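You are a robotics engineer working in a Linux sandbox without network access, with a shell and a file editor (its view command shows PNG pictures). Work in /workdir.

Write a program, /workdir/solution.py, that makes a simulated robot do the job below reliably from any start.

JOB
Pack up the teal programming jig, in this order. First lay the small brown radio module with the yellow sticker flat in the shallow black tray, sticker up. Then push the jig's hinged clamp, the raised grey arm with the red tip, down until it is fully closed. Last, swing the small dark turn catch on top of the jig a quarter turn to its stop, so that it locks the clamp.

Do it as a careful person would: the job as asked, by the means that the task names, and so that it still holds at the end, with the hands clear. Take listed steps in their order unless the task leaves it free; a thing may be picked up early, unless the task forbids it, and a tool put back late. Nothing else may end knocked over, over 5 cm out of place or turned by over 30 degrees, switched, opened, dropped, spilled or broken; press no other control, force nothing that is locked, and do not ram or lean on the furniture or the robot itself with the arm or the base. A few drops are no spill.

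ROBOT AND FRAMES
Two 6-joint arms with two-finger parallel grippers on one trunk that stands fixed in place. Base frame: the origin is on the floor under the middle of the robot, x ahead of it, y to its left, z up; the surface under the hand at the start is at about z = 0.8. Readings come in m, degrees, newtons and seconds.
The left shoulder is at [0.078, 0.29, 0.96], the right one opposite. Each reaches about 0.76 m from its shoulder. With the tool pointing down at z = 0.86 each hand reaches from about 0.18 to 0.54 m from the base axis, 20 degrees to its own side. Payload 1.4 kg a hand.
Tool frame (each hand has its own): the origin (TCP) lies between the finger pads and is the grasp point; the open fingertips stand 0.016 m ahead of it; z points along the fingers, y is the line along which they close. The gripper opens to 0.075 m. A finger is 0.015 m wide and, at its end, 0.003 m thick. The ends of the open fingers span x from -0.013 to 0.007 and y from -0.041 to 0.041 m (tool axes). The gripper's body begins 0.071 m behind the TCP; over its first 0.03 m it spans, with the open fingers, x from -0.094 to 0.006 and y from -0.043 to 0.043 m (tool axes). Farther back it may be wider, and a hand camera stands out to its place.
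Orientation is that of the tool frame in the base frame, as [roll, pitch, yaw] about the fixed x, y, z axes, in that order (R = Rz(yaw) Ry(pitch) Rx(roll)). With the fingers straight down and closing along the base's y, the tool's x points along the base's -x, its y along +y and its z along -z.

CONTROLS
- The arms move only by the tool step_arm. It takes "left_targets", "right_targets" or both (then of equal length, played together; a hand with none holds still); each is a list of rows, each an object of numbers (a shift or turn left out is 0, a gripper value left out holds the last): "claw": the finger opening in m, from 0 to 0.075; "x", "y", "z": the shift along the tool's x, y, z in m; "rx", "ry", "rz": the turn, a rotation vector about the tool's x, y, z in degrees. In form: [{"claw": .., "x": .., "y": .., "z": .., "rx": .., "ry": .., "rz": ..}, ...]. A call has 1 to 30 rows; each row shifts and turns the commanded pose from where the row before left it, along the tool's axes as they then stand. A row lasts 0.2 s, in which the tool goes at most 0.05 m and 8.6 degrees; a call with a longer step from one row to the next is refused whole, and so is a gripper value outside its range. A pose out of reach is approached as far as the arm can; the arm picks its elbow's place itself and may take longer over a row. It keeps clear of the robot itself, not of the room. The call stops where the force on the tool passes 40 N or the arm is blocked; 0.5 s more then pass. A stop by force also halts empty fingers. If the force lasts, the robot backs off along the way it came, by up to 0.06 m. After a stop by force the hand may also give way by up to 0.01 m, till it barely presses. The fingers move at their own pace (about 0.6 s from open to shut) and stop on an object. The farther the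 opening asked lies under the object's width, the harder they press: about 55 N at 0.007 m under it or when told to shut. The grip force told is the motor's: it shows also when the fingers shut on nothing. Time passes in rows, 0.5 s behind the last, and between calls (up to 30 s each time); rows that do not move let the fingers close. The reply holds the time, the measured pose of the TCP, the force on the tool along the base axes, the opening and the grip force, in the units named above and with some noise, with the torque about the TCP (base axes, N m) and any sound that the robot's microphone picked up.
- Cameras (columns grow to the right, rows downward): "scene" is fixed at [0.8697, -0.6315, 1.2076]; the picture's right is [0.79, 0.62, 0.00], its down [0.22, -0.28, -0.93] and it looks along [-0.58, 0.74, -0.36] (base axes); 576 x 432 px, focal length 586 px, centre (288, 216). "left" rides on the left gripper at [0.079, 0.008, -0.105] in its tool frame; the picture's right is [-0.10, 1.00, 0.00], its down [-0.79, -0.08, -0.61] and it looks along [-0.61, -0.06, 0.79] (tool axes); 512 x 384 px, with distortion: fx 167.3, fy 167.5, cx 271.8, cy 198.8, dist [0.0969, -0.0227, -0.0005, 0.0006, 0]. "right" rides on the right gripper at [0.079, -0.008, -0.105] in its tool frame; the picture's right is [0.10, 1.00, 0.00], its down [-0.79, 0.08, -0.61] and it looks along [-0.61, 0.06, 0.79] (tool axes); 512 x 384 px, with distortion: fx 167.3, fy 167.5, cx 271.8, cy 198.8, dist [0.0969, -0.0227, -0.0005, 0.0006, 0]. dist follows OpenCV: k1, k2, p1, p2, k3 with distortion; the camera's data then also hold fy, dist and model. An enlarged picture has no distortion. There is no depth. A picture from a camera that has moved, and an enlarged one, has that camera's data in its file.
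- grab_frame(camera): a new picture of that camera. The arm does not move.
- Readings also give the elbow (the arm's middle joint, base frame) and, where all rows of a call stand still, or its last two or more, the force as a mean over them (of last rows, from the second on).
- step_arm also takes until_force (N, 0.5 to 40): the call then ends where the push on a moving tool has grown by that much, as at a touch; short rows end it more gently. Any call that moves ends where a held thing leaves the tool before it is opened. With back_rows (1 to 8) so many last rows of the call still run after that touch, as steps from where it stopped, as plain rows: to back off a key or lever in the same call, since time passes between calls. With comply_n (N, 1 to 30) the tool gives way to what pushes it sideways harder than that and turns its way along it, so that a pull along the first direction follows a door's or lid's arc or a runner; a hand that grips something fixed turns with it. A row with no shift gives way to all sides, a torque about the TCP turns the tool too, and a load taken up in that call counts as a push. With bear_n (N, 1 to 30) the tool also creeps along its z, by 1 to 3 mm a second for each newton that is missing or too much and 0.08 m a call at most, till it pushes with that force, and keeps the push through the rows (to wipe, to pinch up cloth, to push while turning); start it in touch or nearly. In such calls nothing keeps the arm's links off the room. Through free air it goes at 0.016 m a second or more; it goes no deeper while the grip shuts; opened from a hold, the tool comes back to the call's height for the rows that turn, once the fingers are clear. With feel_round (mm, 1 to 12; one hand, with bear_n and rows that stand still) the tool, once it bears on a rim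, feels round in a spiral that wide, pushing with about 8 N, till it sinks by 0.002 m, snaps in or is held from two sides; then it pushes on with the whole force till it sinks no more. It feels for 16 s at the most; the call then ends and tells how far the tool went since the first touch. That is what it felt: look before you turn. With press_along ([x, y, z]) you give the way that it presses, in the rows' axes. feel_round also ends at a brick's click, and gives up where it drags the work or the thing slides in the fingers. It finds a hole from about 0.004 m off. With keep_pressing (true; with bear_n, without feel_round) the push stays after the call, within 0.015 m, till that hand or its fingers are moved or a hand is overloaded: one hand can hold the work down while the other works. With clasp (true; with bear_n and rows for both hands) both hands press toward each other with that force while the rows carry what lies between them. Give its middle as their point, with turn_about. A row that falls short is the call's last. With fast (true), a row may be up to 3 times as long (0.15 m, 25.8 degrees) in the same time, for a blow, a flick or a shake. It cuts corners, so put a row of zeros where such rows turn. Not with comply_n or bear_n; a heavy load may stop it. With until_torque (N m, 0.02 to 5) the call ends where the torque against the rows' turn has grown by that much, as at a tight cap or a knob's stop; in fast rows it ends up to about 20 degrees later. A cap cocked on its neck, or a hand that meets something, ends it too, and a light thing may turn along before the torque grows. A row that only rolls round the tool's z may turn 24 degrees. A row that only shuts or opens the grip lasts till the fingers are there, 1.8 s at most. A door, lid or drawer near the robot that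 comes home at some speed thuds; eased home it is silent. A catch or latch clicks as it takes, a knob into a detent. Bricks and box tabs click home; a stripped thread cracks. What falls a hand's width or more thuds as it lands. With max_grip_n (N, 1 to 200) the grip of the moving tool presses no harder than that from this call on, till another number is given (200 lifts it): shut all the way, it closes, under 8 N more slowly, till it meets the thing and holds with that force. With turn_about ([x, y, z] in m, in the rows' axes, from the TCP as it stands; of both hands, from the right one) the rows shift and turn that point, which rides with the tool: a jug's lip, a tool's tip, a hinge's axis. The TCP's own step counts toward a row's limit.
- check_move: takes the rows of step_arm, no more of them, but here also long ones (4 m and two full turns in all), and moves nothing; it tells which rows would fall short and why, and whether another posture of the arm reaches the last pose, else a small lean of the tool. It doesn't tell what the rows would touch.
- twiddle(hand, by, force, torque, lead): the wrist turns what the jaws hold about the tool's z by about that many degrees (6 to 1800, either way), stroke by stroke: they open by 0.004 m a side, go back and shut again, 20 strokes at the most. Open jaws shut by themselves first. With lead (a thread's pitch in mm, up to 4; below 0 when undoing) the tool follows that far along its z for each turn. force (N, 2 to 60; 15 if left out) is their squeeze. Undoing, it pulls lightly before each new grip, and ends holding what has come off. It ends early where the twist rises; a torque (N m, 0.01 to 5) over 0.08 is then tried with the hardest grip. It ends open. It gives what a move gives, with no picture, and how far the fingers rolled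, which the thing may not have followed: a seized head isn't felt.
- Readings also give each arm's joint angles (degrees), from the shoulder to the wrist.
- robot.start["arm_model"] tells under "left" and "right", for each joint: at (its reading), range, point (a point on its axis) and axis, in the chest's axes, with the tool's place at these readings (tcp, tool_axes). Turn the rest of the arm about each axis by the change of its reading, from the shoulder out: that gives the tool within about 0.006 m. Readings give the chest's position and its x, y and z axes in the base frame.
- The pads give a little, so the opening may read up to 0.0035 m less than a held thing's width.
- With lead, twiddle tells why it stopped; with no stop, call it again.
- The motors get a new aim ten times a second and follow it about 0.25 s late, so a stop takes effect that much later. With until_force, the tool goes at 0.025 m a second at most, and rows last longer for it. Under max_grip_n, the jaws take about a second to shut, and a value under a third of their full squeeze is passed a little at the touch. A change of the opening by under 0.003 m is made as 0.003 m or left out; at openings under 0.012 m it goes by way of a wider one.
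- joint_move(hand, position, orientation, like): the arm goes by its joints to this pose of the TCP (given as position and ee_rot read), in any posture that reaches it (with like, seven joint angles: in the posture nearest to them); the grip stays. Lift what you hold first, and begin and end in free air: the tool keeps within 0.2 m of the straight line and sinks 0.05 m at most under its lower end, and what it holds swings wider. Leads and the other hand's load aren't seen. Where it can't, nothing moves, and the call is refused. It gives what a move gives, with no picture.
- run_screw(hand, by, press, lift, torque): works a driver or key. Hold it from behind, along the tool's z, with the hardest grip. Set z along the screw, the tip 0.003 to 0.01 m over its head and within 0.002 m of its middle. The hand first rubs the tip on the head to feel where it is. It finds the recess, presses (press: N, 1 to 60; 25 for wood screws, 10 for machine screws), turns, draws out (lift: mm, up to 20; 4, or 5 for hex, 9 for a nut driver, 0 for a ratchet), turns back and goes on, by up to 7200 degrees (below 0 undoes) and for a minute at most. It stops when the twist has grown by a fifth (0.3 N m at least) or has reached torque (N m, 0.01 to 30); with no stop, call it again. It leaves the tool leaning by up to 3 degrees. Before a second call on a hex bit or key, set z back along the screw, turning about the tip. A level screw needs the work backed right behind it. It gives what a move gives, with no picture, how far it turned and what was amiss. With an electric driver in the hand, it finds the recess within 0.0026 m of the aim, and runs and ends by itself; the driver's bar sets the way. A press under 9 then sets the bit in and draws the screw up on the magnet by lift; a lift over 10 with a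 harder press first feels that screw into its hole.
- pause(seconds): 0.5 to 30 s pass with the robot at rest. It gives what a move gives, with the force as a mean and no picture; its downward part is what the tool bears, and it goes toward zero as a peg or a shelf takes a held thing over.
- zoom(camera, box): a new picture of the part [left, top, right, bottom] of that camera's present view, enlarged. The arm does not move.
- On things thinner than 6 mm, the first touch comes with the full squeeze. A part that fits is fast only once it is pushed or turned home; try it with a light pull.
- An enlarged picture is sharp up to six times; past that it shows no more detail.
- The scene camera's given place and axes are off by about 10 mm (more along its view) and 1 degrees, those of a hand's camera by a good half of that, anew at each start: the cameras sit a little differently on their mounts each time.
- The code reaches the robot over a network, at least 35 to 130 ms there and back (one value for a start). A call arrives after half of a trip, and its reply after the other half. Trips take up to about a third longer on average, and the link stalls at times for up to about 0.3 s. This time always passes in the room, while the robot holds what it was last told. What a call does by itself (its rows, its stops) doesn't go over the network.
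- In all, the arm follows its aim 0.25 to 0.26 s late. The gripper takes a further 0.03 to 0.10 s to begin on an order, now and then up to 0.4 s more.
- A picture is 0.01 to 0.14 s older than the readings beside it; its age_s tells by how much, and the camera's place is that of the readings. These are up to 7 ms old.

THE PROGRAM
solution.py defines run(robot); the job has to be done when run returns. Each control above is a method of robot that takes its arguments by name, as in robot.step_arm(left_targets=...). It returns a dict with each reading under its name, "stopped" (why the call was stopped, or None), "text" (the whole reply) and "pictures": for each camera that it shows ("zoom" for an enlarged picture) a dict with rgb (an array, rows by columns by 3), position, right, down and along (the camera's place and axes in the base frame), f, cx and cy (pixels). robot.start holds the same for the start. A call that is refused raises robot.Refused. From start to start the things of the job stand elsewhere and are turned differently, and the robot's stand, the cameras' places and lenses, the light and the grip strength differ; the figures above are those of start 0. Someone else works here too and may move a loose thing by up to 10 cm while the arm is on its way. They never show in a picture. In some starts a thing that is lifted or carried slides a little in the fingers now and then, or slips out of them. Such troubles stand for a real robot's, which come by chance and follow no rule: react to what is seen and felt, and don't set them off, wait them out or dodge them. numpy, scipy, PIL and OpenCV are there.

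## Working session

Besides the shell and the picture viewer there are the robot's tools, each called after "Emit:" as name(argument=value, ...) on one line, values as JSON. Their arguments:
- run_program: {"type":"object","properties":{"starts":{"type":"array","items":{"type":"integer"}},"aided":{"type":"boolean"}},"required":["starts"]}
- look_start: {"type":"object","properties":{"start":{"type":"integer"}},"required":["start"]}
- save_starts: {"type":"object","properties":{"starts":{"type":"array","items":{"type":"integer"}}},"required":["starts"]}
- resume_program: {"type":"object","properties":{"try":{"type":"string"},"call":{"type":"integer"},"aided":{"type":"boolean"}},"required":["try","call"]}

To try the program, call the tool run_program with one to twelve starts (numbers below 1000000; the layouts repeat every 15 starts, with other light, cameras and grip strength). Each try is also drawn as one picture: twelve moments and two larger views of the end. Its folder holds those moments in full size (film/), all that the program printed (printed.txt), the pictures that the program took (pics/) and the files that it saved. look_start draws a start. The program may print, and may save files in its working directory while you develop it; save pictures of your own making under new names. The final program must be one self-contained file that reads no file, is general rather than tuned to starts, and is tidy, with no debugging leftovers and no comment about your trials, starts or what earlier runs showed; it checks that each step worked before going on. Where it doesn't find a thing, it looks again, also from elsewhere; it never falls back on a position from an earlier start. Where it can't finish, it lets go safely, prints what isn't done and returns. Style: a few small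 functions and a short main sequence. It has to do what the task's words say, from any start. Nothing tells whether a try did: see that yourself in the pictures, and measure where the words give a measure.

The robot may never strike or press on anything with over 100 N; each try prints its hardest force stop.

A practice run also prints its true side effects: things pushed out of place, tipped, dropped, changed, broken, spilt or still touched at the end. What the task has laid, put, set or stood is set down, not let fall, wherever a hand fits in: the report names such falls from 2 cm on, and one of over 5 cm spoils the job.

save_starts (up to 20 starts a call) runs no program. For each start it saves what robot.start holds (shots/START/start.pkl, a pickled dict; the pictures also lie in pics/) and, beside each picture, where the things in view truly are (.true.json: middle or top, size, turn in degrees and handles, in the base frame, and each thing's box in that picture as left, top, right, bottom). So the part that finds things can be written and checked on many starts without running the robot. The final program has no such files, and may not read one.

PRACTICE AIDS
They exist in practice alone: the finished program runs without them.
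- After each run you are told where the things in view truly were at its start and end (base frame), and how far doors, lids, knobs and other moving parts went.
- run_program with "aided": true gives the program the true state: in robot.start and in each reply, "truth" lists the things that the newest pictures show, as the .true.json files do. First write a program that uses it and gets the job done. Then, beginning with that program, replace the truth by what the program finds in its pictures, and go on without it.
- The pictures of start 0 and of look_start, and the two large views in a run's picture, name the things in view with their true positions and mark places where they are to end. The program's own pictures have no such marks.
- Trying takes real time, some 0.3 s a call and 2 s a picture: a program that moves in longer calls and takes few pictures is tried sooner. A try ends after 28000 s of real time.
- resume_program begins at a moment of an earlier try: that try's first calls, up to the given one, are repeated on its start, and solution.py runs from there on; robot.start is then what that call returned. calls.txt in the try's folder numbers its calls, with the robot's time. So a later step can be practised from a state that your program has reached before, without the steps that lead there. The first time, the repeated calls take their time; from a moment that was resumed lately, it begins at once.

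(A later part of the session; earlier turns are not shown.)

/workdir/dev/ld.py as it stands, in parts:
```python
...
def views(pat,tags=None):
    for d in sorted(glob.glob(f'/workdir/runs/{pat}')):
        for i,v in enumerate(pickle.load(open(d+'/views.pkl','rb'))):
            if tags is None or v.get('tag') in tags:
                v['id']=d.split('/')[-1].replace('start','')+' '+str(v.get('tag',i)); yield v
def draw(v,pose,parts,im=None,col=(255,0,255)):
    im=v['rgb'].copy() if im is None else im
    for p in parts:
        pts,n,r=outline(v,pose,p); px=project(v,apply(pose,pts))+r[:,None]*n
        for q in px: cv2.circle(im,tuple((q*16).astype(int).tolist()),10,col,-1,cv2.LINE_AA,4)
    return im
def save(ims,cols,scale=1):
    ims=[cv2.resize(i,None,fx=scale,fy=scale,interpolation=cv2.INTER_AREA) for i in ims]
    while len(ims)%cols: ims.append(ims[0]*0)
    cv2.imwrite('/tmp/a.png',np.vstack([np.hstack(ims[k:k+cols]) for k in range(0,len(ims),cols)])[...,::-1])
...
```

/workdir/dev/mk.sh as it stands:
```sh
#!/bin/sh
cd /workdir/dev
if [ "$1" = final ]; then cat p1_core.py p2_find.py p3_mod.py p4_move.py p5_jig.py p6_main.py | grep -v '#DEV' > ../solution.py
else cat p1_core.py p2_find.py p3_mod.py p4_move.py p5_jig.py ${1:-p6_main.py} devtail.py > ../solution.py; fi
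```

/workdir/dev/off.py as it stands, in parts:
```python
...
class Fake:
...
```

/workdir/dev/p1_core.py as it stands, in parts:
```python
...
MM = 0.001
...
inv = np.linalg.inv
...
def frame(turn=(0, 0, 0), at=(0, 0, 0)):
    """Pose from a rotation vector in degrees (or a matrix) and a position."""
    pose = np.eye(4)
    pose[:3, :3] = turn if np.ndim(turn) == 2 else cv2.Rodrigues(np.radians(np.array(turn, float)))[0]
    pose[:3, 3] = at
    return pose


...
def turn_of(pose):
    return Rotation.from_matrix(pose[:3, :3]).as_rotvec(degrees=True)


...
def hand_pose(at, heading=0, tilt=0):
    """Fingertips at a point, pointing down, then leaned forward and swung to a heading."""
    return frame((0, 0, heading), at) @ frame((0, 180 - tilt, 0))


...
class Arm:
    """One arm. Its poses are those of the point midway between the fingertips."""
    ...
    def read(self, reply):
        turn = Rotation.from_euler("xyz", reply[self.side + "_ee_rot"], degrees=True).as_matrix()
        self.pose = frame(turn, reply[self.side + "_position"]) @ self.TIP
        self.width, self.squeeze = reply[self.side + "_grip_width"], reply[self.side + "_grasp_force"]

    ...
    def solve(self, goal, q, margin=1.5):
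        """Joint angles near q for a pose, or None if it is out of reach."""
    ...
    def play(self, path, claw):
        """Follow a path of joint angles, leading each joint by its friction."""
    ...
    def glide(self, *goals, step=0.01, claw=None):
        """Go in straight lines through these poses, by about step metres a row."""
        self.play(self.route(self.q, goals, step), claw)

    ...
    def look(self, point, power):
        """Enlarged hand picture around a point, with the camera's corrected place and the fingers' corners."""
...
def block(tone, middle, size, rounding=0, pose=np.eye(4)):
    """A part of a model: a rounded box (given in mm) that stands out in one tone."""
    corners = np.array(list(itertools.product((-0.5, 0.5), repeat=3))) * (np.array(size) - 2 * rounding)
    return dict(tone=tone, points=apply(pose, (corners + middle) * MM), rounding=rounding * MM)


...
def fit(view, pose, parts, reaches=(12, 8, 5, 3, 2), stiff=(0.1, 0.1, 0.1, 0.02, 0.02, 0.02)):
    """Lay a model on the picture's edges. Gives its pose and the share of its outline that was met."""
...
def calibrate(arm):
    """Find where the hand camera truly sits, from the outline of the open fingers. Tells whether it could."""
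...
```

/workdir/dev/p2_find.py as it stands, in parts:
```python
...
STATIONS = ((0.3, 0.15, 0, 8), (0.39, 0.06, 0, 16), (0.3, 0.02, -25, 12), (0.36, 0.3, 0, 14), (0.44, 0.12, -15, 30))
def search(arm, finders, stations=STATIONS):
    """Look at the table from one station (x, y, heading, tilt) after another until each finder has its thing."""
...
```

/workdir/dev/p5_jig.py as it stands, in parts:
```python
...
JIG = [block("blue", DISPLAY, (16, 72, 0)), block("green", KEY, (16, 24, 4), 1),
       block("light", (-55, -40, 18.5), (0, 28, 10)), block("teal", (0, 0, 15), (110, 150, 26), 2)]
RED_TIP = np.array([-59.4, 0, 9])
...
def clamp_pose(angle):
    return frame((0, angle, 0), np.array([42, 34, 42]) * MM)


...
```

```bash
cd /workdir/dev; grep -E "find_module|find_tray|plan|TROUBLE" ../runs/014_start[47]/log.txt | cut -d: -f2-; sed -n '/close_clamp/,$p' ../runs/014_start9/log.txt | cut -c1-130 | head -90
```

```text
   find_module #2 [425.8  61.  796.9] tilt [0.7 1.3] yaw 5
   find_tray #2 [386.3 -99.6 797.6] tilt [-0.8 -2.5] yaw 156
   plan right 15 0 -24.87603733333571
   find_module #3 [421.4  67.6 804.3] tilt [0.1 5.3] yaw 7
   find_module #4 [422.3  67.9 803.4] tilt [-0.1  4.7] yaw 7
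   find_tray #5 [396.7 -95.6 796.6] tilt [ 0.4 -1.7] yaw 156
   find_tray #6 [396.9 -94.2 796.4] tilt [ 0.2 -2.1] yaw 156
   find_module #7 [396.6 -91.  804.5] tilt [-0.5  5.2] yaw -24
   find_tray #8 [393.4 -93.  797.2] tilt [ 0.2 -2.2] yaw 156
   find_module #2 [409.6   6.3 784.4] tilt [ 0.2 -1.3] yaw -128
   find_tray #2 [ 389.5 -249.6  787.3] tilt [0.9 0.2] yaw 151
   plan right 10 180 -23.3330336058969
   find_module #3 [415.1   5.4 802.8] tilt [-0.5 -4.9] yaw -128
   find_module #4 [418.5   5.1 801.8] tilt [-0.7 -4.4] yaw -129
   find_tray #5 [ 394.4 -237.3  794.1] tilt [ 0.6 -2.7] yaw 150
   find_tray #6 [ 395.  -236.2  795.2] tilt [ 1.3 -2.3] yaw 150
   find_module #7 [ 392.6 -239.2  801.7] tilt [ 0.  -4.9] yaw 158
   find_tray #8 [ 391.1 -236.9  795.3] tilt [ 1. -2.] yaw 150
 76s r close_clamp/park n30 at [ 398.9 -385.2 1009.4] err [-2.1  0.2  1.2] F [ 1.5  0.4 -0.4] w 75.0
 78s r close_clamp/park n10 at [ 379.4 -399.3 1051.7] err [-0.6  0.7  1.7] F [3.1 0.1 2.2] w 75.0
 85s l close_clamp/search n30 at [ 450.2  191.8 1017.6] err [-0.   0.3 -3.1] F [-2.3  2.1 -2. ] w 75.0
 87s l close_clamp/search n9 at [440.1 119.6 997.3] err [ 0.1 -0.4 -2.7] F [-5.6  3.8 -4.3] w 75.0
      share 0.8 2
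   find_jig #9 [637.  -18.4 772.9] tilt [1.9 0.1] yaw -4
 90s l inspect/line_up n11 at [595.1  30.2 896.9] err [-0.4  0.4 -3.1] F [ 9.2 -3.8  1.9] w 75.0
      share 0.98 2
   find_jig #10 [638.8  -5.4 791.3] tilt [2.5 1.7] yaw -4
 91s l inspect/line_up n1 at [595.5  39.4 890.8] err [-3.9  1.6 -3.6] F [-9.1  4.9 -2. ] w 75.0
      share 0.99 2
   find_jig #11 [628.7   5.  773.6] tilt [3.6 4.1] yaw -3
 92s l inspect/line_up n1 at [596.1  45.3 886.6] err [ 2.7 -0.4  7.4] F [ 3.5 -3.3 -0.6] w 75.0
      share 0.95 2
   find_jig #12 [642.1  -5.  791. ] tilt [2.3 1.5] yaw -3
 93s l inspect/line_up n1 at [603.   38.5 894.5] err [0.6 0.2 0.6] F [ 4.6 -2.3  3.1] w 75.0
      share 0.96 2
   find_jig #13 [639.7  -6.2 790.6] tilt [2.5 1.8] yaw -4
   inspect 101 82.6 0.54 0.68
 95s l push_clamp/grip n1 at [601.3  39.4 888.7] err [-1.9  0.6 -4.5] F [-0.9  0.1 -0.7] w 0.0
 97s l close_clamp/push_clamp n9 at [727.9  13.9 902.8] err [-1.7 -0.3 -1.7] F [-3.5  0.5  0.6] w 0.0
 104s l close_clamp/push_clamp n30 at [640.3  20.4 854.5] err [ 4.8 -2.2  3.2] F [-5.9  3.7 -0.6] w 0.0 heard: click
 105s l close_clamp/push_clamp n3 at [640.2  19.5 853.9] err [10.  -4.  15.2] F [ 1.5 -0.2  2.5] w 0.0
 106s l close_clamp/push_clamp n4 at [635.7  22.  879. ] err [4.3 0.4 0.3] F [13.3 -6.1 -0.2] w 0.0
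 108s l inspect/line_up n2 at [601.7  34.8 889.7] err [ 1.2 -2.1 -4.2] F [-10.    7.4  -2.7] w 75.0
      share 0.93 2
   find_jig #15 [639.4  -5.  790.5] tilt [2.7 1.7] yaw -3
   inspect 0 87.1 0.89 0.77
 109s r lock_catch/park n1 at [ 378.8 -400.  1050.1] err [-1.2  0.   0.1] F [1.4 0.7 0.8] w 75.0
 114s l lock_catch/search n21 at [ 441.7  119.7 1001.5] err [ 1.7 -0.3  1.5] F [ 4.  -2.4  2. ] w 75.0
      share 0.82 3
   find_jig #17 [636.2 -13.4 775.4] tilt [2.8 0.4] yaw -3
 117s l inspect/line_up n11 at [592.7  36.  899.2] err [-0.7  2.2 -0.8] F [-10.4   7.   -1.9] w 75.0
      share 0.96 2
   find_jig #18 [638.7  -5.  789.9] tilt [2.7 1.6] yaw -3
 118s l inspect/line_up n1 at [594.8  37.7 884.6] err [-4.2  0.1 -8.5] F [-3.3  2.  -2. ] w 75.0
      share 0.97 2
   find_jig #19 [628.7   1.  776.8] tilt [3.5 3.7] yaw -4
 119s l inspect/line_up n1 at [593.6  42.  880.1] err [ 0.7 -0.1 -1.9] F [ 4.6 -4.   1.1] w 75.0
      share 0.93 2
   find_jig #20 [641.6  -5.2 791.3] tilt [2.3 1.8] yaw -4
 120s l inspect/line_up n1 at [598.9  41.  890.4] err [-3.5  2.8 -3.9] F [ 8.6 -5.7  1.3] w 75.0
      share 0.97 2
   find_jig #21 [631.5   2.4 777.2] tilt [3.3 3.7] yaw -3
   TROUBLE the jig does not keep its place
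 121s l let_go/grip n1 at [599.3  40.8 889.9] err [-0.7  0.6 -0.6] F [ 4.9 -3.6  0.8] w 75.0
   TROUBLE a place is out of reach
 122s r lock_catch/park n1 at [ 378.6 -400.  1049.8] err [-1.4  0.  -0.2] F [1.1 0.5 0.5] w 75.0
 127s l lock_catch/search n25 at [ 439.9  121.8 1001.5] err [-0.1  1.8  1.5] F [ 5.2 -4.2  2.1] w 75.0
      share 0.8 2
   find_jig #22 [638.7 -16.  772.8] tilt [ 2.4 -0.1] yaw -3
 130s l inspect/line_up n11 at [596.3  32.4 901.5] err [-0.1  0.9  1.5] F [-9.7  6.9 -3. ] w 75.0
      share 0.97 2
   find_jig #23 [638.7  -4.9 790.6] tilt [2.6 1.7] yaw -3
 131s l inspect/line_up n1 at [594.3  41.1 883.5] err [ -4.9   3.2 -10.3] F [-5.4  3.3 -0.6] w 75.0
      share 0.97 2
   find_jig #24 [631.1   2.2 777.6] tilt [3.4 3.5] yaw -3
 132s l inspect/line_up n1 at [594.5  42.2 880.2] err [-0.2 -1.1 -2.5] F [ 8.3 -4.4  1.2] w 75.0
      share 0.92 2
   find_jig #25 [641.5  -4.5 791.6] tilt [2.3 1.8] yaw -3
 133s l inspect/line_up n1 at [599.6  40.  887. ] err [-2.6  1.1 -7.7] F [ 4.2 -3.5  0.3] w 75.0
      share 0.94 2
   find_jig #26 [642.1  -4.1 792.1] tilt [2.4 1.6] yaw -3
   inspect 0 83.5 0.87 0.71
 135s l twist_catch/line_up n4 at [616.3  58.4 868.7] err [-3.5  2.5 -7.7] F [-1.5  1.2 -2.1] w 24.4
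      share 0.27 1
   find_jig #28 None
      share 0.33 1
   find_jig #29 None
   TROUBLE a thing is no longer where it was
 136s l let_go/grip n1 at [614.5  58.3 866.4] err [ -5.3   2.5 -10. ] F [-4.5  3.4 -2.4] w 38.4
 138s l achieve/let_go n8 at [592.1  58.2 918.3] err [-0.1 -0.4 -8.2] F [-2.4  2.6 -3.2] w 38.4
 139s r lock_catch/park n1 at [ 378.4 -400.1 1049.5] err [-1.6 -0.1 -0.5] F [ 1.4 -0.5  1.4] w 75.0
 143s l lock_catch/search n19 at [ 441.7  121.5 1002.3] err [1.7 1.5 2.3] F [ 5.9 -4.3  2.7] w 75.0
      share 0.85 2
   find_jig #30 [640.5 -17.5 771.5] tilt [ 3.1 -0.5] yaw -3
 146s l inspect/line_up n11 at [598.6  31.2 899.3] err [ 0.7  1.4 -0.7] F [-9.3  5.7 -1.7] w 75.0
      share 0.96 2
   find_jig #31 [633.8  -1.3 784.2] tilt [3.1 2.5] yaw -3
 147s l inspect/line_up n1 at [597.   40.3 883.3] err [ 1.2 -0.2 -5.1] F [11.7 -7.6  2. ] w 75.0
      share 0.94 2
   find_jig #32 [638.9  -1.8 788.3] tilt [2.8 2.1] yaw -3
   inspect 4 83.2 0.88 0.57
 148s r lock_catch/park n1 at [ 378.4 -400.1 1049.4] err [-1.6 -0.1 -0.6] F [ 0.1  0.8 -0.1] w 75.0
 153s l lock_catch/search n23 at [ 440.3  121.1 1001.1] err [0.3 1.1 1.1] F [ 5.3 -3.   1.5] w 75.0
      share 0.87 3
   find_jig #34 [641.2 -17.6 771.2] tilt [ 3.1 -0.6] yaw -3
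 156s l inspect/line_up n11 at [597.9  31.1 896.7] err [-0.7  1.5 -3.3] F [-7.1  5.5 -1.1] w 75.0
      share 0.97 2
   find_jig #35 [632.2  -0.1 781.7] tilt [3.3 2.9] yaw -3
```

```bash
cd /workdir/dev; cat > t21.py <<'EOF'
exec(open('ld.py').read()); exec(open('p5_jig.py').read()); from off import *
import sys
a=Arm(Fake(9),'left'); V=list(views(sys.argv[1])); ref=None; q0=None
for k,v in enumerate(V):
    if v.get('find_jig') is not None:
        q=a.solve(v['hand'],a.zero,-5); J=v['find_jig']
        if ref is None and v['hand'][2,3]<0.95: ref=J
        if ref is not None:
            true=ref@inv(J)@v['hand']; qt=a.solve(true,q,-5)
            print(k,'q',q,'dq',q-q0,'true-read',None if qt is None else qt-q, round(v['age_s'],2))
        q0=q
if len(sys.argv)>2:
    save([draw(V[k],V[k]['find_jig'],JIG) for k in (10,11,12)]+[draw(V[k],V[26]['find_jig'],JIG) for k in (28,29)],3,1)
EOF
python t21.py 014_start9 1
```

```text
10 q [28.35 56.93 40.43 48.8  98.05 11.81] dq [  1.45  43.09 -43.65  -4.14   2.07   1.61] true-read [0. 0. 0. 0. 0. 0.] 0.02
11 q [28.03 63.51 27.98 57.96 99.36 10.71] dq [ -0.31   6.58 -12.45   9.16   1.31  -1.1 ] true-read [ 0.39  0.03 -2.61 -0.06  0.03  0.11] 0.04
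12 q [27.46 62.57 30.48 56.59 99.35 10.84] dq [-0.58 -0.94  2.5  -1.37 -0.01  0.13] true-read [ 0.2  -1.11  1.97 -0.69  0.09 -0.01] 0.03
13 q [27.77 64.47 25.85 57.65 99.55 10.97] dq [ 0.31  1.9  -4.63  1.06  0.2   0.13] true-read [-0.04 -1.76  3.39 -1.79 -0.04 -0.09] 0.03
15 q [ 28.28  57.27  41.68  46.33 100.02  10.66] dq [  0.52  -7.2   15.83 -11.32   0.47  -0.31] true-read [-0.06 -0.41  0.66 -0.36 -0.27 -0.06] 0.03
17 q [26.76 13.23 84.22 52.36 95.9  10.  ] dq [ -1.52 -44.03  42.54   6.02  -4.12  -0.66] true-read [-2.74  2.75 -8.44  6.57 -2.42 -2.74] 0.03
18 q [28.08 55.27 42.85 47.98 98.66 12.33] dq [  1.32  42.03 -41.37  -4.38   2.76   2.33] true-read [-0.15  0.13 -0.56  0.39 -0.39 -0.16] 0.05
19 q [28.27 63.18 29.68 56.45 99.78 11.46] dq [  0.18   7.91 -13.17   8.47   1.12  -0.87] true-read [ 0.06 -0.01 -2.   -0.27 -0.02  0.02] 0.03
20 q [28.   62.79 31.63 55.95 99.76 10.91] dq [-0.27 -0.39  1.95 -0.5  -0.02 -0.55] true-read [ 0.24 -1.69  3.3  -1.65  0.25 -0.04] 0.05
21 q [27.71 66.43 22.09 60.72 99.31 11.08] dq [-0.29  3.64 -9.54  4.77 -0.44  0.18] true-read [ 0.36 -0.99 -0.06 -1.09  0.12  0.02] 0.03
22 q [26.79 13.13 84.3  52.85 96.29 10.  ] dq [ -0.91 -53.31  62.21  -7.87  -3.02  -1.08] true-read [ -2.33   3.41 -10.7    8.8   -1.76  -1.99] 0.03
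23 q [28.2  57.1  39.03 49.65 98.44 12.13] dq [  1.4   43.97 -45.27  -3.2    2.14   2.13] true-read [-0.07 -0.01 -0.09  0.02 -0.25 -0.16] 0.03
24 q [27.94 63.18 29.61 56.96 99.58 11.14] dq [-0.25  6.08 -9.42  7.31  1.15 -0.99] true-read [ 0.22 -0.09 -1.79 -0.16 -0.13 -0.02] 0.04
25 q [27.88 63.32 30.28 56.59 99.68 10.95] dq [-0.06  0.14  0.67 -0.37  0.1  -0.19] true-read [ 0.28 -1.47  2.95 -1.49  0.24 -0.  ] 0.02
26 q [27.79 64.04 27.81 57.   99.5  10.97] dq [-0.1   0.72 -2.48  0.41 -0.18  0.02] true-read [ 0.27 -1.65  3.37 -1.67  0.06 -0.07] 0.04
30 q [26.72 12.93 84.46 52.3  96.18  9.96] dq [ -1.07 -51.11  56.65  -4.7   -3.32  -1.01] true-read [ -3.61   3.2  -10.68   9.02  -3.28  -3.11] 0.04
31 q [28.26 59.16 35.21 51.6  98.72 12.46] dq [  1.54  46.23 -49.25  -0.7    2.53   2.5 ] true-read [-0.02  0.32 -1.58  0.18 -0.3  -0.07] 0.04
32 q [27.96 63.72 29.08 56.51 99.74 11.36] dq [-0.3   4.56 -6.13  4.91  1.02 -1.1 ] true-read [ 0.25 -1.    1.6  -1.15 -0.1  -0.09] 0.02
34 q [26.88 12.97 84.66 52.36 96.44 10.06] dq [ -1.08 -50.76  55.57  -4.15  -3.3   -1.3 ] true-read [ -3.64   3.17 -10.81   9.24  -3.32  -3.1 ] 0.03
35 q [28.31 59.89 34.06 52.45 98.69 12.5 ] dq [  1.43  46.93 -50.59   0.09   2.25   2.45] true-read [-0.01  0.22 -1.73  0.02 -0.32 -0.1 ] 0.02
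36 q [28.01 61.72 31.94 54.99 99.96 11.4 ] dq [-0.29  1.82 -2.13  2.55  1.28 -1.11] true-read [ 0.27 -0.9   1.75 -0.95  0.06  0.02] 0.03
37 q [27.93 65.19 24.63 59.   99.64 10.9 ] dq [-0.09  3.47 -7.3   4.01 -0.32 -0.49] true-read [ 0.32 -1.13  1.5  -1.22  0.07  0.05] 0.03
```

View /tmp/a.png

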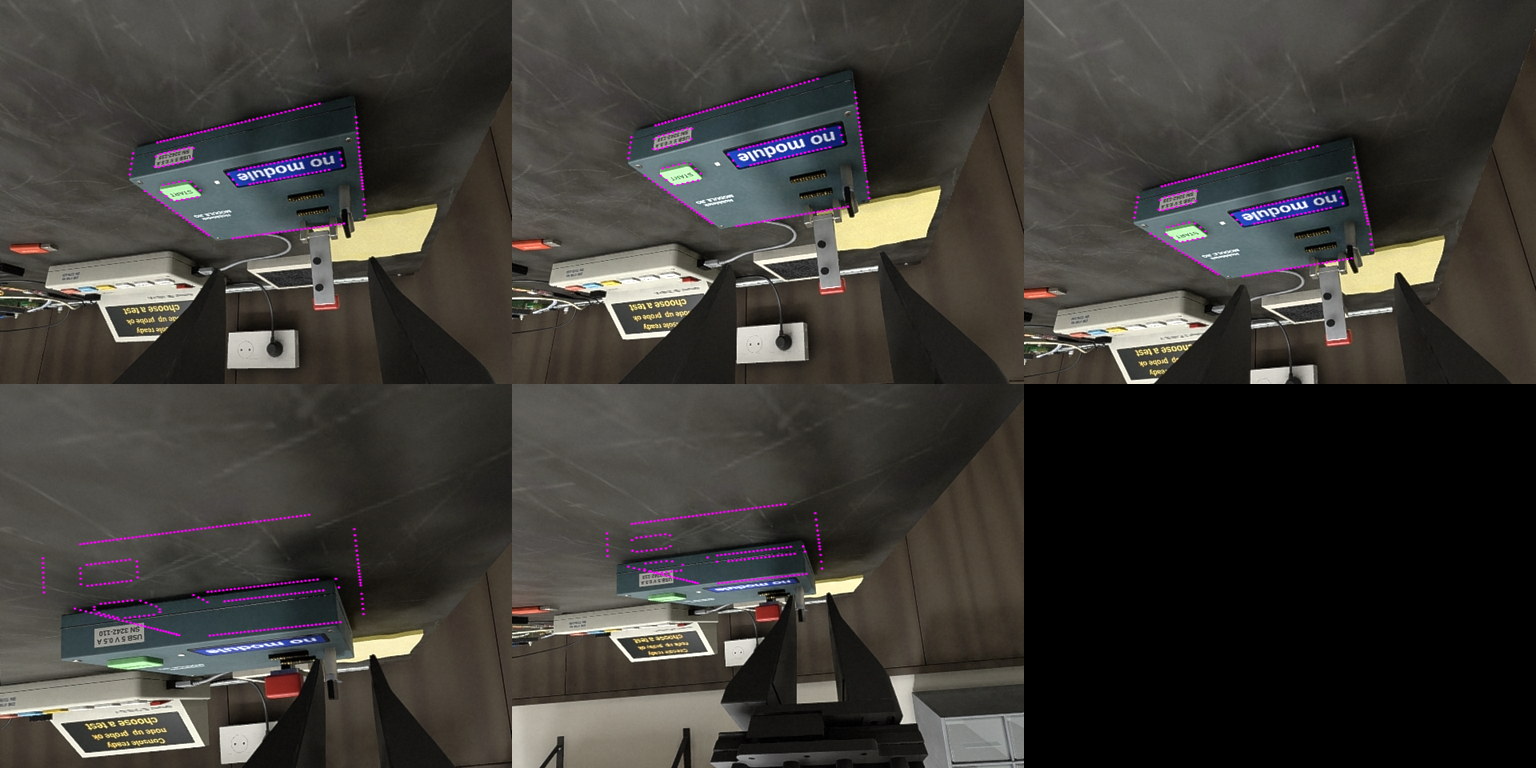

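```bash
cd /workdir/dev; cat > t22.py <<'EOF'
exec(open('ld.py').read()); exec(open('p5_jig.py').read()); from off import *
def log(*a): pass
import sys
a=Arm(Fake(9),'left'); V=list(views(sys.argv[1])); q0=None; last=None
for k,v in enumerate(V):
    if v['name']!='left' or k<9: continue
    J=v.get('find_jig')
    if J is None and last is not None:
        J,s=max((fit(v,frame(at=(dx,0,dz))@last,JIG+(CL if k>14 else []),(20,12,8,5,3,2)) for dx in (-.01,0,.01) for dz in (-.01,0,.01,.02,.03)),key=lambda f:f[1]); note=f'refit {s:.2f}'
    else: note=''
    if J is None: continue
    CL=[block("red", RED_TIP, (12, 22, 14), 2,clamp_pose(0))]
    last=J; q=a.solve(v['hand'],a.zero,-5)
    print(k,'q',q[1:4].round(1),'dq',(q-(q if q0 is None else q0))[1:4].round(1),'jig',(J[:3,3]*1000).round(1),turn_of(J).round(1),note)
    q0=q
EOF
python t22.py 014_start9 | sed -n 2,27p; python t22.py 014_start6
```

```text
10 q [56.9 40.4 48.8] dq [ 43.1 -43.6  -4.1] jig [638.8  -5.4 791.3] [ 2.5  1.6 -3.7] 
11 q [63.5 28.  58. ] dq [  6.6 -12.5   9.2] jig [628.7   5.  773.6] [ 3.8  3.9 -3.4] 
12 q [62.6 30.5 56.6] dq [-0.9  2.5 -1.4] jig [642.1  -5.  791. ] [ 2.4  1.5 -3.5] 
13 q [64.5 25.9 57.7] dq [ 1.9 -4.6  1.1] jig [639.7  -6.2 790.6] [ 2.6  1.7 -3.6] 
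14 q [64.4 26.  57.6] dq [-0.   0.2 -0. ] jig [640.7  -6.9 790.9] [ 2.7  1.5 -3.6] refit 0.48
15 q [57.3 41.7 46.3] dq [ -7.2  15.7 -11.3] jig [639.4  -5.  790.5] [ 2.8  1.6 -3.5] 
16 q [57.2 41.7 46.3] dq [-0.  0. -0.] jig [639.9  -4.9 790.2] [ 2.6  1.6 -3.8] refit 0.49
17 q [13.2 84.2 52.4] dq [-44.   42.5   6.1] jig [636.2 -13.4 775.4] [ 2.8  0.3 -2.8] 
18 q [55.3 42.9 48. ] dq [ 42.  -41.4  -4.4] jig [638.7  -5.  789.9] [ 2.8  1.5 -3.5] 
19 q [63.2 29.7 56.4] dq [  7.9 -13.2   8.5] jig [628.7   1.  776.8] [ 3.6  3.6 -3.7] 
20 q [62.8 31.6 55.9] dq [-0.4  1.9 -0.5] jig [641.6  -5.2 791.3] [ 2.4  1.7 -3.5] 
21 q [66.4 22.1 60.7] dq [ 3.6 -9.5  4.8] jig [631.5   2.4 777.2] [ 3.4  3.6 -3.4] 
22 q [13.1 84.3 52.8] dq [-53.3  62.2  -7.9] jig [638.7 -16.  772.8] [ 2.4 -0.2 -3.4] 
23 q [57.1 39.  49.6] dq [ 44.  -45.3  -3.2] jig [638.7  -4.9 790.6] [ 2.7  1.6 -3.5] 
24 q [63.2 29.6 57. ] dq [ 6.1 -9.4  7.3] jig [631.1   2.2 777.6] [ 3.5  3.4 -3.4] 
25 q [63.3 30.3 56.6] dq [ 0.1  0.7 -0.4] jig [641.5  -4.5 791.6] [ 2.4  1.7 -3.5] 
26 q [64.  27.8 57. ] dq [ 0.7 -2.5  0.4] jig [642.1  -4.1 792.1] [ 2.4  1.6 -3.4] 
27 q [64.  27.8 57. ] dq [-0.  0. -0.] jig [642.6  -4.1 791.5] [ 2.2  1.6 -3.9] refit 0.51
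28 q [47.6 70.7 17.2] dq [-16.4  42.8 -39.7] jig [662.1 -21.  818.2] [ 1.5 -1.4 -3.6] refit 0.82
29 q [47.7 71.1 17.3] dq [0.  0.4 0. ] jig [658.  -17.7 814.3] [ 1.7 -0.7 -3.6] refit 0.86
30 q [12.9 84.5 52.3] dq [-34.7  13.4  35. ] jig [640.5 -17.5 771.5] [ 3.1 -0.6 -2.9] 
31 q [59.2 35.2 51.6] dq [ 46.2 -49.2  -0.7] jig [633.8  -1.3 784.2] [ 3.2  2.4 -3.5] 
32 q [63.7 29.1 56.5] dq [ 4.6 -6.1  4.9] jig [638.9  -1.8 788.3] [ 2.8  2.1 -3.3] 
33 q [63.6 29.6 56.4] dq [-0.1  0.5 -0.1] jig [641.8  -3.7 791.5] [ 2.3  1.7 -3.7] refit 0.54
34 q [13.  84.7 52.4] dq [-50.7  55.1  -4.1] jig [641.2 -17.6 771.2] [ 3.1 -0.7 -3. ] 
35 q [59.9 34.1 52.4] dq [ 46.9 -50.6   0.1] jig [632.2  -0.1 781.7] [ 3.4  2.8 -3.4] 
9 q [13.8 84.2 52.7] dq [0. 0. 0.] jig [650.1  15.8 813.8] [-2.6 -3.9 -0.6] 
10 q [54.7 44.  46.8] dq [ 41.  -40.3  -6. ] jig [644.8  31.3 811.2] [-2.7 -2.3 -0.6] 
11 q [45.2 60.2 38. ] dq [-9.5 16.3 -8.8] jig [644.   30.5 812.7] [-2.8 -2.6 -1. ] 
12 q [45.2 60.2 38. ] dq [ 0. -0.  0.] jig [645.3  30.2 813.8] [-2.6 -2.9 -1. ] refit 0.49
13 q [45.2 60.4 37.4] dq [-0.   0.2 -0.6] jig [643.6  27.8 814.1] [-2.6 -2.9 -0.9] 
14 q [45.2 60.5 37.4] dq [-0.  0. -0.] jig [644.7  27.5 813.6] [-2.5 -3.1 -1. ] refit 0.43
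15 q [13.5 84.  52.6] dq [-31.6  23.6  15.2] jig [651.2  15.1 814. ] [-2.7 -4.2 -0.5] 
16 q [55.8 42.3 47.9] dq [ 42.2 -41.7  -4.6] jig [645.   30.5 812. ] [-2.8 -2.6 -0.5] 
17 q [44.4 60.8 37.1] dq [-11.4  18.5 -10.8] jig [642.8  31.3 812. ] [-2.5 -2.5 -0.7] 
18 q [44.4 61.  37. ] dq [ 0.   0.2 -0.1] jig [644.7  30.4 813. ] [-2.7 -2.8 -1. ] refit 0.50
19 q [41.  77.6 16.3] dq [ -3.4  16.6 -20.7] jig [641.7  30.1 815.3] [-2.5 -2.7 -1.1] 
20 q [44.  62.6 35.3] dq [  3.  -15.   18.9] jig [643.   27.8 813.2] [-2.6 -2.8 -0.8] 
21 q [44.  62.6 35.3] dq [-0. -0.  0.] jig [643.8  27.6 812.8] [-2.7 -2.8 -1.3] refit 0.47
22 q [34.8 90.9  8.1] dq [ -9.2  28.2 -27.2] jig [643.1  34.5 817.4] [-2.6 -2.7 -0.6] 
23 q [44.2 62.7 34.9] dq [  9.4 -28.2  26.9] jig [644.1  31.2 813.5] [-2.6 -2.7 -0.7] 
24 q [44.2 62.7 34.9] dq [-0.  0.  0.] jig [644.4  31.1 813.2] [-2.6 -2.6 -0.9] refit 0.47
```

```bash
cd /workdir/dev; cat > e8.py <<'EOF'


def run(robot):
    arm = Arm(robot, "left")
    calibrate(arm)
    jig, = search(arm, [find_jig], STATIONS[::-1])
    A, B = (jig @ hand_pose((-0.045, 0.045, 0.11), -10, t) for t in (36, 50))
    arm.glide(A)
    def series(name):
        views = []
        for k in range(7):
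            views.append(arm.look(jig[:3, 3], 1.6))
            if k >= 4:
                robot.pause(seconds=1)
        log("==", name)
        for v in views:
            p = _fj(v)
            log("  ", v.get("t"), round(v["age_s"], 2), "jig", p[:3, 3] / MM, turn_of(p), "hand", v["hand"][:3, 3] / MM)
    _fj = _find_jig
    series("arrive")
    for name, goal, n, ease in (("fast", B, 3, 0), ("fast back", A, 3, 0), ("slow", B, 12, 0), ("slow back", A, 12, 0), ("eased", B, 8, 1), ("eased back", A, 8, 1)):
        q = arm.solve(goal, arm.q); s = np.linspace(0, 1, n + 1)[1:]
        if ease: s = s * s * (3 - 2 * s)
        log("dq", q - arm.q)
        arm.play(arm.q + s[:, None] * (q - arm.q), None)
        series(name)


_find_jig = find_jig
EOF
./mk.sh e8.py
```

```text
(no output)
```

Emit:
run_program(starts=[9])

```text
start 9: the program ran to its end; ended at 79 s after 83 calls; force stops 0; side effects: none; picture: runs/015_start9/film.png
truly, at the start (base frame, m): spare radio module with the yellow sticker middle [0.48, -0.142, 0.805], turned 20.0 degrees; black module tray middle [0.422, -0.343, 0.804], turned -160.0 degrees; jig clamp middle [0.696, 0.024, 0.881], turned to 105.0 degrees (shut 0.0, open 105.0); jig turn catch middle [0.643, 0.052, 0.852], turned to 90.0 degrees (shut 0.0, open 90.0); tester contact arm middle [0.599, -0.356, 0.834], turned to -40.0 degrees (shut -40.0, open 0.0); coin cell tester middle [0.59, -0.38, 0.811], turned -90.0 degrees; START key middle [0.604, -0.058, 0.83], slid to -0.0 (shut 0.0, open 0.002); spare radio module with the orange sticker middle [0.44, -0.531, 0.805], turned -90.0 degrees; coin cell marked A middle [0.565, -0.5, 0.802], turned 30.0 degrees; module programming jig middle [0.64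, -0.01, 0.823], turned -90.0 degrees; coin cell marked B middle [0.553, -0.536, 0.802], turned 30.0 degrees; memory stick middle [0.697, -0.346, 0.804], turned -11.0 degrees
truly, at the end (base frame, m): spare radio module with the yellow sticker middle [0.48, -0.142, 0.805], turned 20.0 degrees; black module tray middle [0.422, -0.343, 0.804], turned -160.0 degrees; jig clamp middle [0.696, 0.024, 0.881], turned to 105.0 degrees (shut 0.0, open 105.0); jig turn catch middle [0.643, 0.052, 0.852], turned to 90.0 degrees (shut 0.0, open 90.0); START key middle [0.604, -0.058, 0.83], slid to -0.0 (shut 0.0, open 0.002); module programming jig middle [0.64, -0.01, 0.823], turned -90.0 degrees; jig USB lead middle [0.785, -0.071, 0.807]; yellow screen cloth middle [0.804, 0.069, 0.803], its own corners [[0.735, 0.134, 0.803], [0.742, 0.006, 0.805], [0.869, 0.007, 0.803], [0.863, 0.134, 0.803]], 100% lying open; grey jig plug middle [0.81, -0.169, 0.82], turned 180.0 degrees; PING key middle [0.778, -0.215, 0.84], slid to -0.0 (shut 0.0, open 0.002); console power switch middle [0.812, -0.208, 0.84], turned to 12.0 degrees (shut -12.0, open 12.0); LOG key middle [0.778, -0.249, 0.84], slid to -0.0 (shut 0.0, open 0.002); tester contact arm middle [0.599, -0.356, 0.834], turned to -40.0 degrees (shut -40.0, open 0.0); fresh fume filter middle [0.91, -0.065, 0.807], turned -90.0 degrees; coin cell tester middle [0.59, -0.38, 0.811], turned -90.0 degrees; METER key middle [0.778, -0.283, 0.84], slid to -0.0 (shut 0.0, open 0.002)
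truly, parts that move: jig clamp turns from 0 (shut) to 105 (open) degrees: 105 at the start, 105 to 105 on the way, 105 at the end; jig turn catch turns from 0 (shut) to 90 (open) degrees: 90 at the start, 90 to 90 on the way, 90 at the end; tester contact arm turns from -40 (shut) to 0 (open) degrees: -40 at the start, -40 to -40 on the way, -40 at the end; START key slides from 0 (shut) to 2 (open) mm: -0 at the start, -0 to -0 on the way, -0 at the end; PING key slides from 0 (shut) to 2 (open) mm: -0 at the start, -0 to -0 on the way, -0 at the end; console power switch turns from -12 (shut) to 12 (open) degrees: 12 at the start, 12 to 12 on the way, 12 at the end; LOG key slides from 0 (shut) to 2 (open) mm: -0 at the start, -0 to -0 on the way, -0 at the end; METER key slides from 0 (shut) to 2 (open) mm: -0 at the start, -0 to -0 on the way, -0 at the end
```

```bash
cd /workdir/dev; grep -v share ../runs/015_start9/log.txt | tail -n +6 | cut -c1-120; grep -n zoom ../runs/015_start9/calls.txt | sed -n 10,16p | cut -c1-100
```

```text
 28s l  n21 at [597.   28.7 910.2] err [-0.1 -0.2  0.2] F [-10.2   6.2  -2.4] w 75.0
== arrive
   None 0.04 jig [639.1  -3.8 791.4] [ 2.7  1.6 -3.6] hand [597.6  28.6 910.5]
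   None 0.02 jig [639.   -3.8 791.5] [ 2.8  1.6 -3.6] hand [597.6  28.6 910.6]
   None 0.05 jig [639.1  -4.  791.4] [ 2.7  1.6 -3.6] hand [597.6  28.5 910.6]
   None 0.04 jig [639.2  -4.  791.4] [ 2.7  1.5 -3.6] hand [597.6  28.5 910.6]
   None 0.04 jig [639.1  -3.9 791.5] [ 2.8  1.6 -3.6] hand [597.6  28.5 910.6]
   None 0.04 jig [639.1  -3.9 791.5] [ 2.7  1.6 -3.5] hand [597.6  28.5 910.6]
   None 0.02 jig [639.1  -3.9 791.6] [ 2.7  1.6 -3.6] hand [597.6  28.4 910.6]
dq [  1.1 -16.1  36.6 -34.3   3.4  -1.6]
 34s l <module> n3 at [593.5  31.8 902.9] err [-3.5  3.  -7.1] F [ 4.2 -1.8 -1.5] w 75.0
== fast
   None 0.04 jig [645.4  -6.4 791.9] [ 3.2  0.7 -3.1] hand [593.3  32.2 901. ]
   None 0.03 jig [643.4  -5.1 788.8] [ 3.3  1.  -3.1] hand [591.9  33.1 898.3]
   None 0.05 jig [642.9  -4.9 787.9] [ 3.4  1.1 -3.2] hand [591.6  33.4 897.6]
   None 0.03 jig [642.7  -4.8 788.1] [ 3.4  1.1 -3.1] hand [591.6  33.3 897.7]
   None 0.03 jig [642.8  -4.8 788.1] [ 3.4  1.1 -3.2] hand [591.7  33.2 897.9]
   None 0.04 jig [642.3  -4.6 788.1] [ 3.4  1.1 -3.1] hand [591.6  32.9 898.3]
   None 0.02 jig [642.4  -4.6 788. ] [ 3.4  1.1 -3.2] hand [591.7  32.8 898.8]
dq [ -1.1  16.1 -36.6  34.3  -3.4   1.6]
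 41s l <module> n3 at [598.4  30.5 909.4] err [ 1.4  1.6 -0.6] F [-4.8  2.3 -0.5] w 75.0
== fast back
   None 0.03 jig [636.9   1.3 786.2] [ 3.1  2.2 -3.2] hand [600.1  29.9 910.7]
   None 0.03 jig [638.4   0.7 789.2] [ 2.9  1.9 -3.2] hand [600.9  29.6 913.2]
   None 0.03 jig [639.6  -0.3 790.6] [ 2.8  1.7 -3.2] hand [601.5  29.1 914.3]
   None 0.04 jig [639.4  -0.1 790.3] [ 2.8  1.8 -3.2] hand [601.2  29.4 913.5]
   None 0.04 jig [639.7  -0.6 790.8] [ 2.8  1.7 -3.3] hand [600.7  29.5 912.7]
   None 0.05 jig [640.3  -1.1 790.9] [ 2.7  1.6 -3.3] hand [600.1  29.5 912. ]
   None 0.03 jig [640.1  -1.1 791. ] [ 2.7  1.7 -3.3] hand [600.1  29.5 911.8]
dq [  1.1 -16.1  36.6 -34.3   3.4  -1.6]
 50s l <module> n12 at [596.2  29.7 908.7] err [-0.8  0.9 -1.3] F [ 7.  -2.9  0.3] w 75.0
== slow
   None 0.02 jig [641.7  -2.9 788.7] [ 3.5  1.1 -3. ] hand [597.   29.4 908.6]
   None 0.04 jig [641.7  -2.9 788.5] [ 3.5  1.2 -3. ] hand [597.   29.4 908.5]
   None 0.04 jig [641.7  -2.9 788.5] [ 3.5  1.2 -3. ] hand [597.   29.4 908.5]
   None 0.02 jig [641.7  -2.9 788.5] [ 3.5  1.2 -3. ] hand [597.   29.4 908.4]
   None 0.05 jig [641.6  -2.9 788.5] [ 3.5  1.2 -3. ] hand [597.   29.4 908.4]
   None 0.04 jig [641.7  -2.9 788.5] [ 3.5  1.2 -3.1] hand [596.9  29.4 908.4]
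   None 0.02 jig [641.7  -2.8 788.5] [ 3.5  1.2 -3. ] hand [596.9  29.4 908.4]
dq [ -1.1  16.1 -36.6  34.3  -3.4   1.6]
 59s l <module> n12 at [596.9  29.5 908.8] err [-0.1  0.7 -1.2] F [-14.3   7.1  -3.9] w 75.0
== slow back
   None 0.03 jig [640.4  -1.2 790.9] [ 2.7  1.6 -3.2] hand [597.9  29.3 908.9]
   None 0.02 jig [640.4  -1.4 791. ] [ 2.7  1.7 -3.3] hand [597.9  29.2 909. ]
   None 0.03 jig [640.6  -1.7 790.8] [ 2.6  1.7 -3.4] hand [598.   29.2 909.1]
   None 0.04 jig [640.4  -1.4 791.2] [ 2.7  1.6 -3.2] hand [598.   29.2 909.1]
   None 0.03 jig [640.5  -1.5 791.1] [ 2.7  1.6 -3.3] hand [598.   29.2 909.1]
   None 0.04 jig [640.5  -1.4 791.2] [ 2.7  1.7 -3.3] hand [598.1  29.3 909.3]
   None 0.05 jig [640.4  -1.4 791.2] [ 2.7  1.7 -3.2] hand [598.1  29.3 909.3]
dq [  1.1 -16.1  36.6 -34.3   3.4  -1.6]
 67s l <module> n8 at [596.2  30.9 908.2] err [-0.8  2.1 -1.8] F [ 6.4 -3.2 -0.2] w 75.0
== eased
   None 0.04 jig [641.8  -3.  788.4] [ 3.5  1.1 -3. ] hand [596.9  30.6 908.1]
   None 0.03 jig [641.8  -3.  788.4] [ 3.5  1.2 -3. ] hand [596.9  30.6 908.1]
   None 0.05 jig [641.8  -2.9 788.4] [ 3.5  1.1 -3. ] hand [596.9  30.6 908.1]
   None 0.03 jig [641.8  -2.9 788.3] [ 3.5  1.1 -3.1] hand [596.9  30.6 908.1]
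   None 0.02 jig [641.9  -3.  788.3] [ 3.5  1.1 -3. ] hand [596.9  30.6 908.1]
   None 0.03 jig [641.8  -3.  788.3] [ 3.5  1.2 -3. ] hand [596.8  30.6 908.1]
   None 0.04 jig [641.8  -2.9 788.3] [ 3.5  1.1 -3. ] hand [596.7  30.4 908.1]
dq [ -1.1  16.1 -36.6  34.3  -3.4   1.6]
 74s l <module> n8 at [597.   29.6 909.3] err [-0.1  0.7 -0.7] F [-5.9  2.  -1.2] w 75.0
== eased back
   None 0.05 jig [640.8  -1.3 791.1] [ 2.6  1.6 -3.3] hand [597.7  29.6 909.5]
   None 0.03 jig [640.8  -1.3 791.1] [ 2.6  1.6 -3.4] hand [597.8  29.6 909.5]
   None 0.02 jig [640.7  -1.3 791.2] [ 2.7  1.7 -3.3] hand [597.8  29.6 909.5]
   None 0.02 jig [640.8  -1.3 791.1] [ 2.6  1.6 -3.3] hand [597.8  29.6 909.5]
   None 0.03 jig [640.8  -1.3 791.1] [ 2.7  1.6 -3.3] hand [597.8  29.6 909.5]
   None 0.04 jig [640.8  -1.3 791.2] [ 2.6  1.6 -3.3] hand [597.9  29.7 909.5]
   None 0.02 jig [640.8  -1.3 791.2] [ 2.7  1.6 -3.3] hand [598.   29.8 909.5]
19:19 34.4 s zoom
20:20 34.5 s zoom
21:21 34.5 s zoom
22:22 34.6 s zoom
23:23 34.6 s zoom
25:25 36.2 s zoom
27:27 37.8 s zoom
```

```bash
cd /workdir/dev; for s in 4 6 7; do sed -n '/push_catch/,$p' ../runs/014_start$s/log.txt | grep -v "share\|park" | cut -c1-130; done; grep -h "inspect [0-9-]" ../runs/014_start[467]/log.txt
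```

```text
 136s l push_catch/line_up n18 at [555.2 108.9 905.5] err [-0.7  2.3 -0.1] F [ 4.3 -3.8 -0.6] w 74.9
   find_jig #22 [592.9  35.3 812.8] tilt [-3.1 -1.1] yaw 1
 137s l push_catch/grip n1 at [554.9 108.4 905.8] err [-0.8 -0.3 -0.3] F [ 2.9 -2.6 -0.6] w 0.0
 138s l lock_catch/push_catch n5 at [560.7 109.9 863.5] err [-1.5  0.3 -0.8] F [-0.3  0.   1.9] w 0.0
 141s l lock_catch/push_catch n10 at [581.6 112.3 856.6] err [-7.6  2.1 -8.2] F [-7.9  2.9  0.2] w 0.0
 143s l lock_catch/push_catch n8 at [548.4 109.4 913. ] err [ 2.2 -2.2  4.1] F [ 4.6 -1.9 -0.3] w 0.0
 147s l inspect/line_up n18 at [545.7  78.4 906.8] err [ 1.2 -0.8  1.2] F [-6.3  3.2 -1.3] w 74.5
   find_jig #23 [593.7  33.1 809.2] tilt [-2.8 -1.5] yaw 2
   inspect 0 0.1 0.9 0.87
 142s l push_catch/line_up n18 at [605.  105.9 907.4] err [-1.3  1.  -1.7] F [ 6.4 -3.5 -0.8] w 74.9
   find_jig #22 [643.1  34.5 817.4] tilt [-2.5 -2.8] yaw -0
 144s l push_catch/grip n1 at [605.3 106.2 907.2] err [ 0.  -1.   0.2] F [ 4.3 -3.1 -0.6] w 0.0
 146s l lock_catch/push_catch n4 at [613.2 106.8 870.3] err [ 0.  -2.4  1.5] F [ 1.9 -1.4  2. ] w 0.0
 148s l lock_catch/push_catch n10 at [632.5 110.7 861. ] err [-7.7  1.8 -9.1] F [-9.   3.7  0.8] w 0.0
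 150s l lock_catch/push_catch n8 at [598.5 110.4 914. ] err [ 2.4 -0.9  1. ] F [ 5.5 -1.6 -1.3] w 0.0
 155s l inspect/line_up n18 at [596.3  78.  908. ] err [ 2.4  0.  -0.7] F [-2.6  0.7  0.1] w 74.9
   find_jig #23 [644.1  31.2 813.5] tilt [-2.6 -2.7] yaw -1
   inspect 0 1.0 0.89 0.88
 137s l push_catch/line_up n18 at [557.2 115.  897.6] err [-0.3  1.   1.3] F [ 6.1 -3.9 -0.1] w 74.6
   find_jig #22 [589.5  44.7 792.8] tilt [0.3 2.4] yaw -0
 139s l push_catch/grip n1 at [556.8 114.6 897.1] err [-0.1  0.9 -0.7] F [ 0.1  0.  -1.7] w 0.0
 140s l lock_catch/push_catch n5 at [563.3 118.  847.5] err [-0.9  1.4 -2.8] F [-0.7  0.1  1.3] w 0.0
 143s l lock_catch/push_catch n10 at [585.4 117.6 842.7] err [-5.8  1.1 -6.4] F [-5.5  1.2  0.2] w 0.0
 145s l lock_catch/push_catch n8 at [552.6 115.  898.3] err [ 1.4 -1.4  2.4] F [ 2.2 -0.4 -2.3] w 0.0
 149s l inspect/line_up n18 at [545.5  86.5 896.5] err [ 0.2 -0.5  0.9] F [-7.6  3.9 -1.7] w 74.7
   find_jig #23 [588.2  44.6 794. ] tilt [0.1 1.8] yaw -0
   inspect 0 1.8 0.89 0.81
   inspect 102 87.9 0.56 0.88
   inspect 0 83.2 0.85 0.61
   inspect -1 88.1 0.9 0.83
   inspect 0 33.7 0.91 0.93
   inspect 0 0.1 0.9 0.87
   inspect 100 86.6 0.57 0.48
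   inspect 0 85.5 0.84 0.54
   inspect 2 85.4 0.9 0.46
   inspect 0 34.1 0.89 0.87
   inspect 0 1.0 0.89 0.88
   inspect 102 89.1 0.56 0.91
   inspect 0 87.4 0.91 0.61
   inspect 0 88.6 0.89 0.91
   inspect 0 33.4 0.92 0.97
   inspect 0 1.8 0.89 0.81
```

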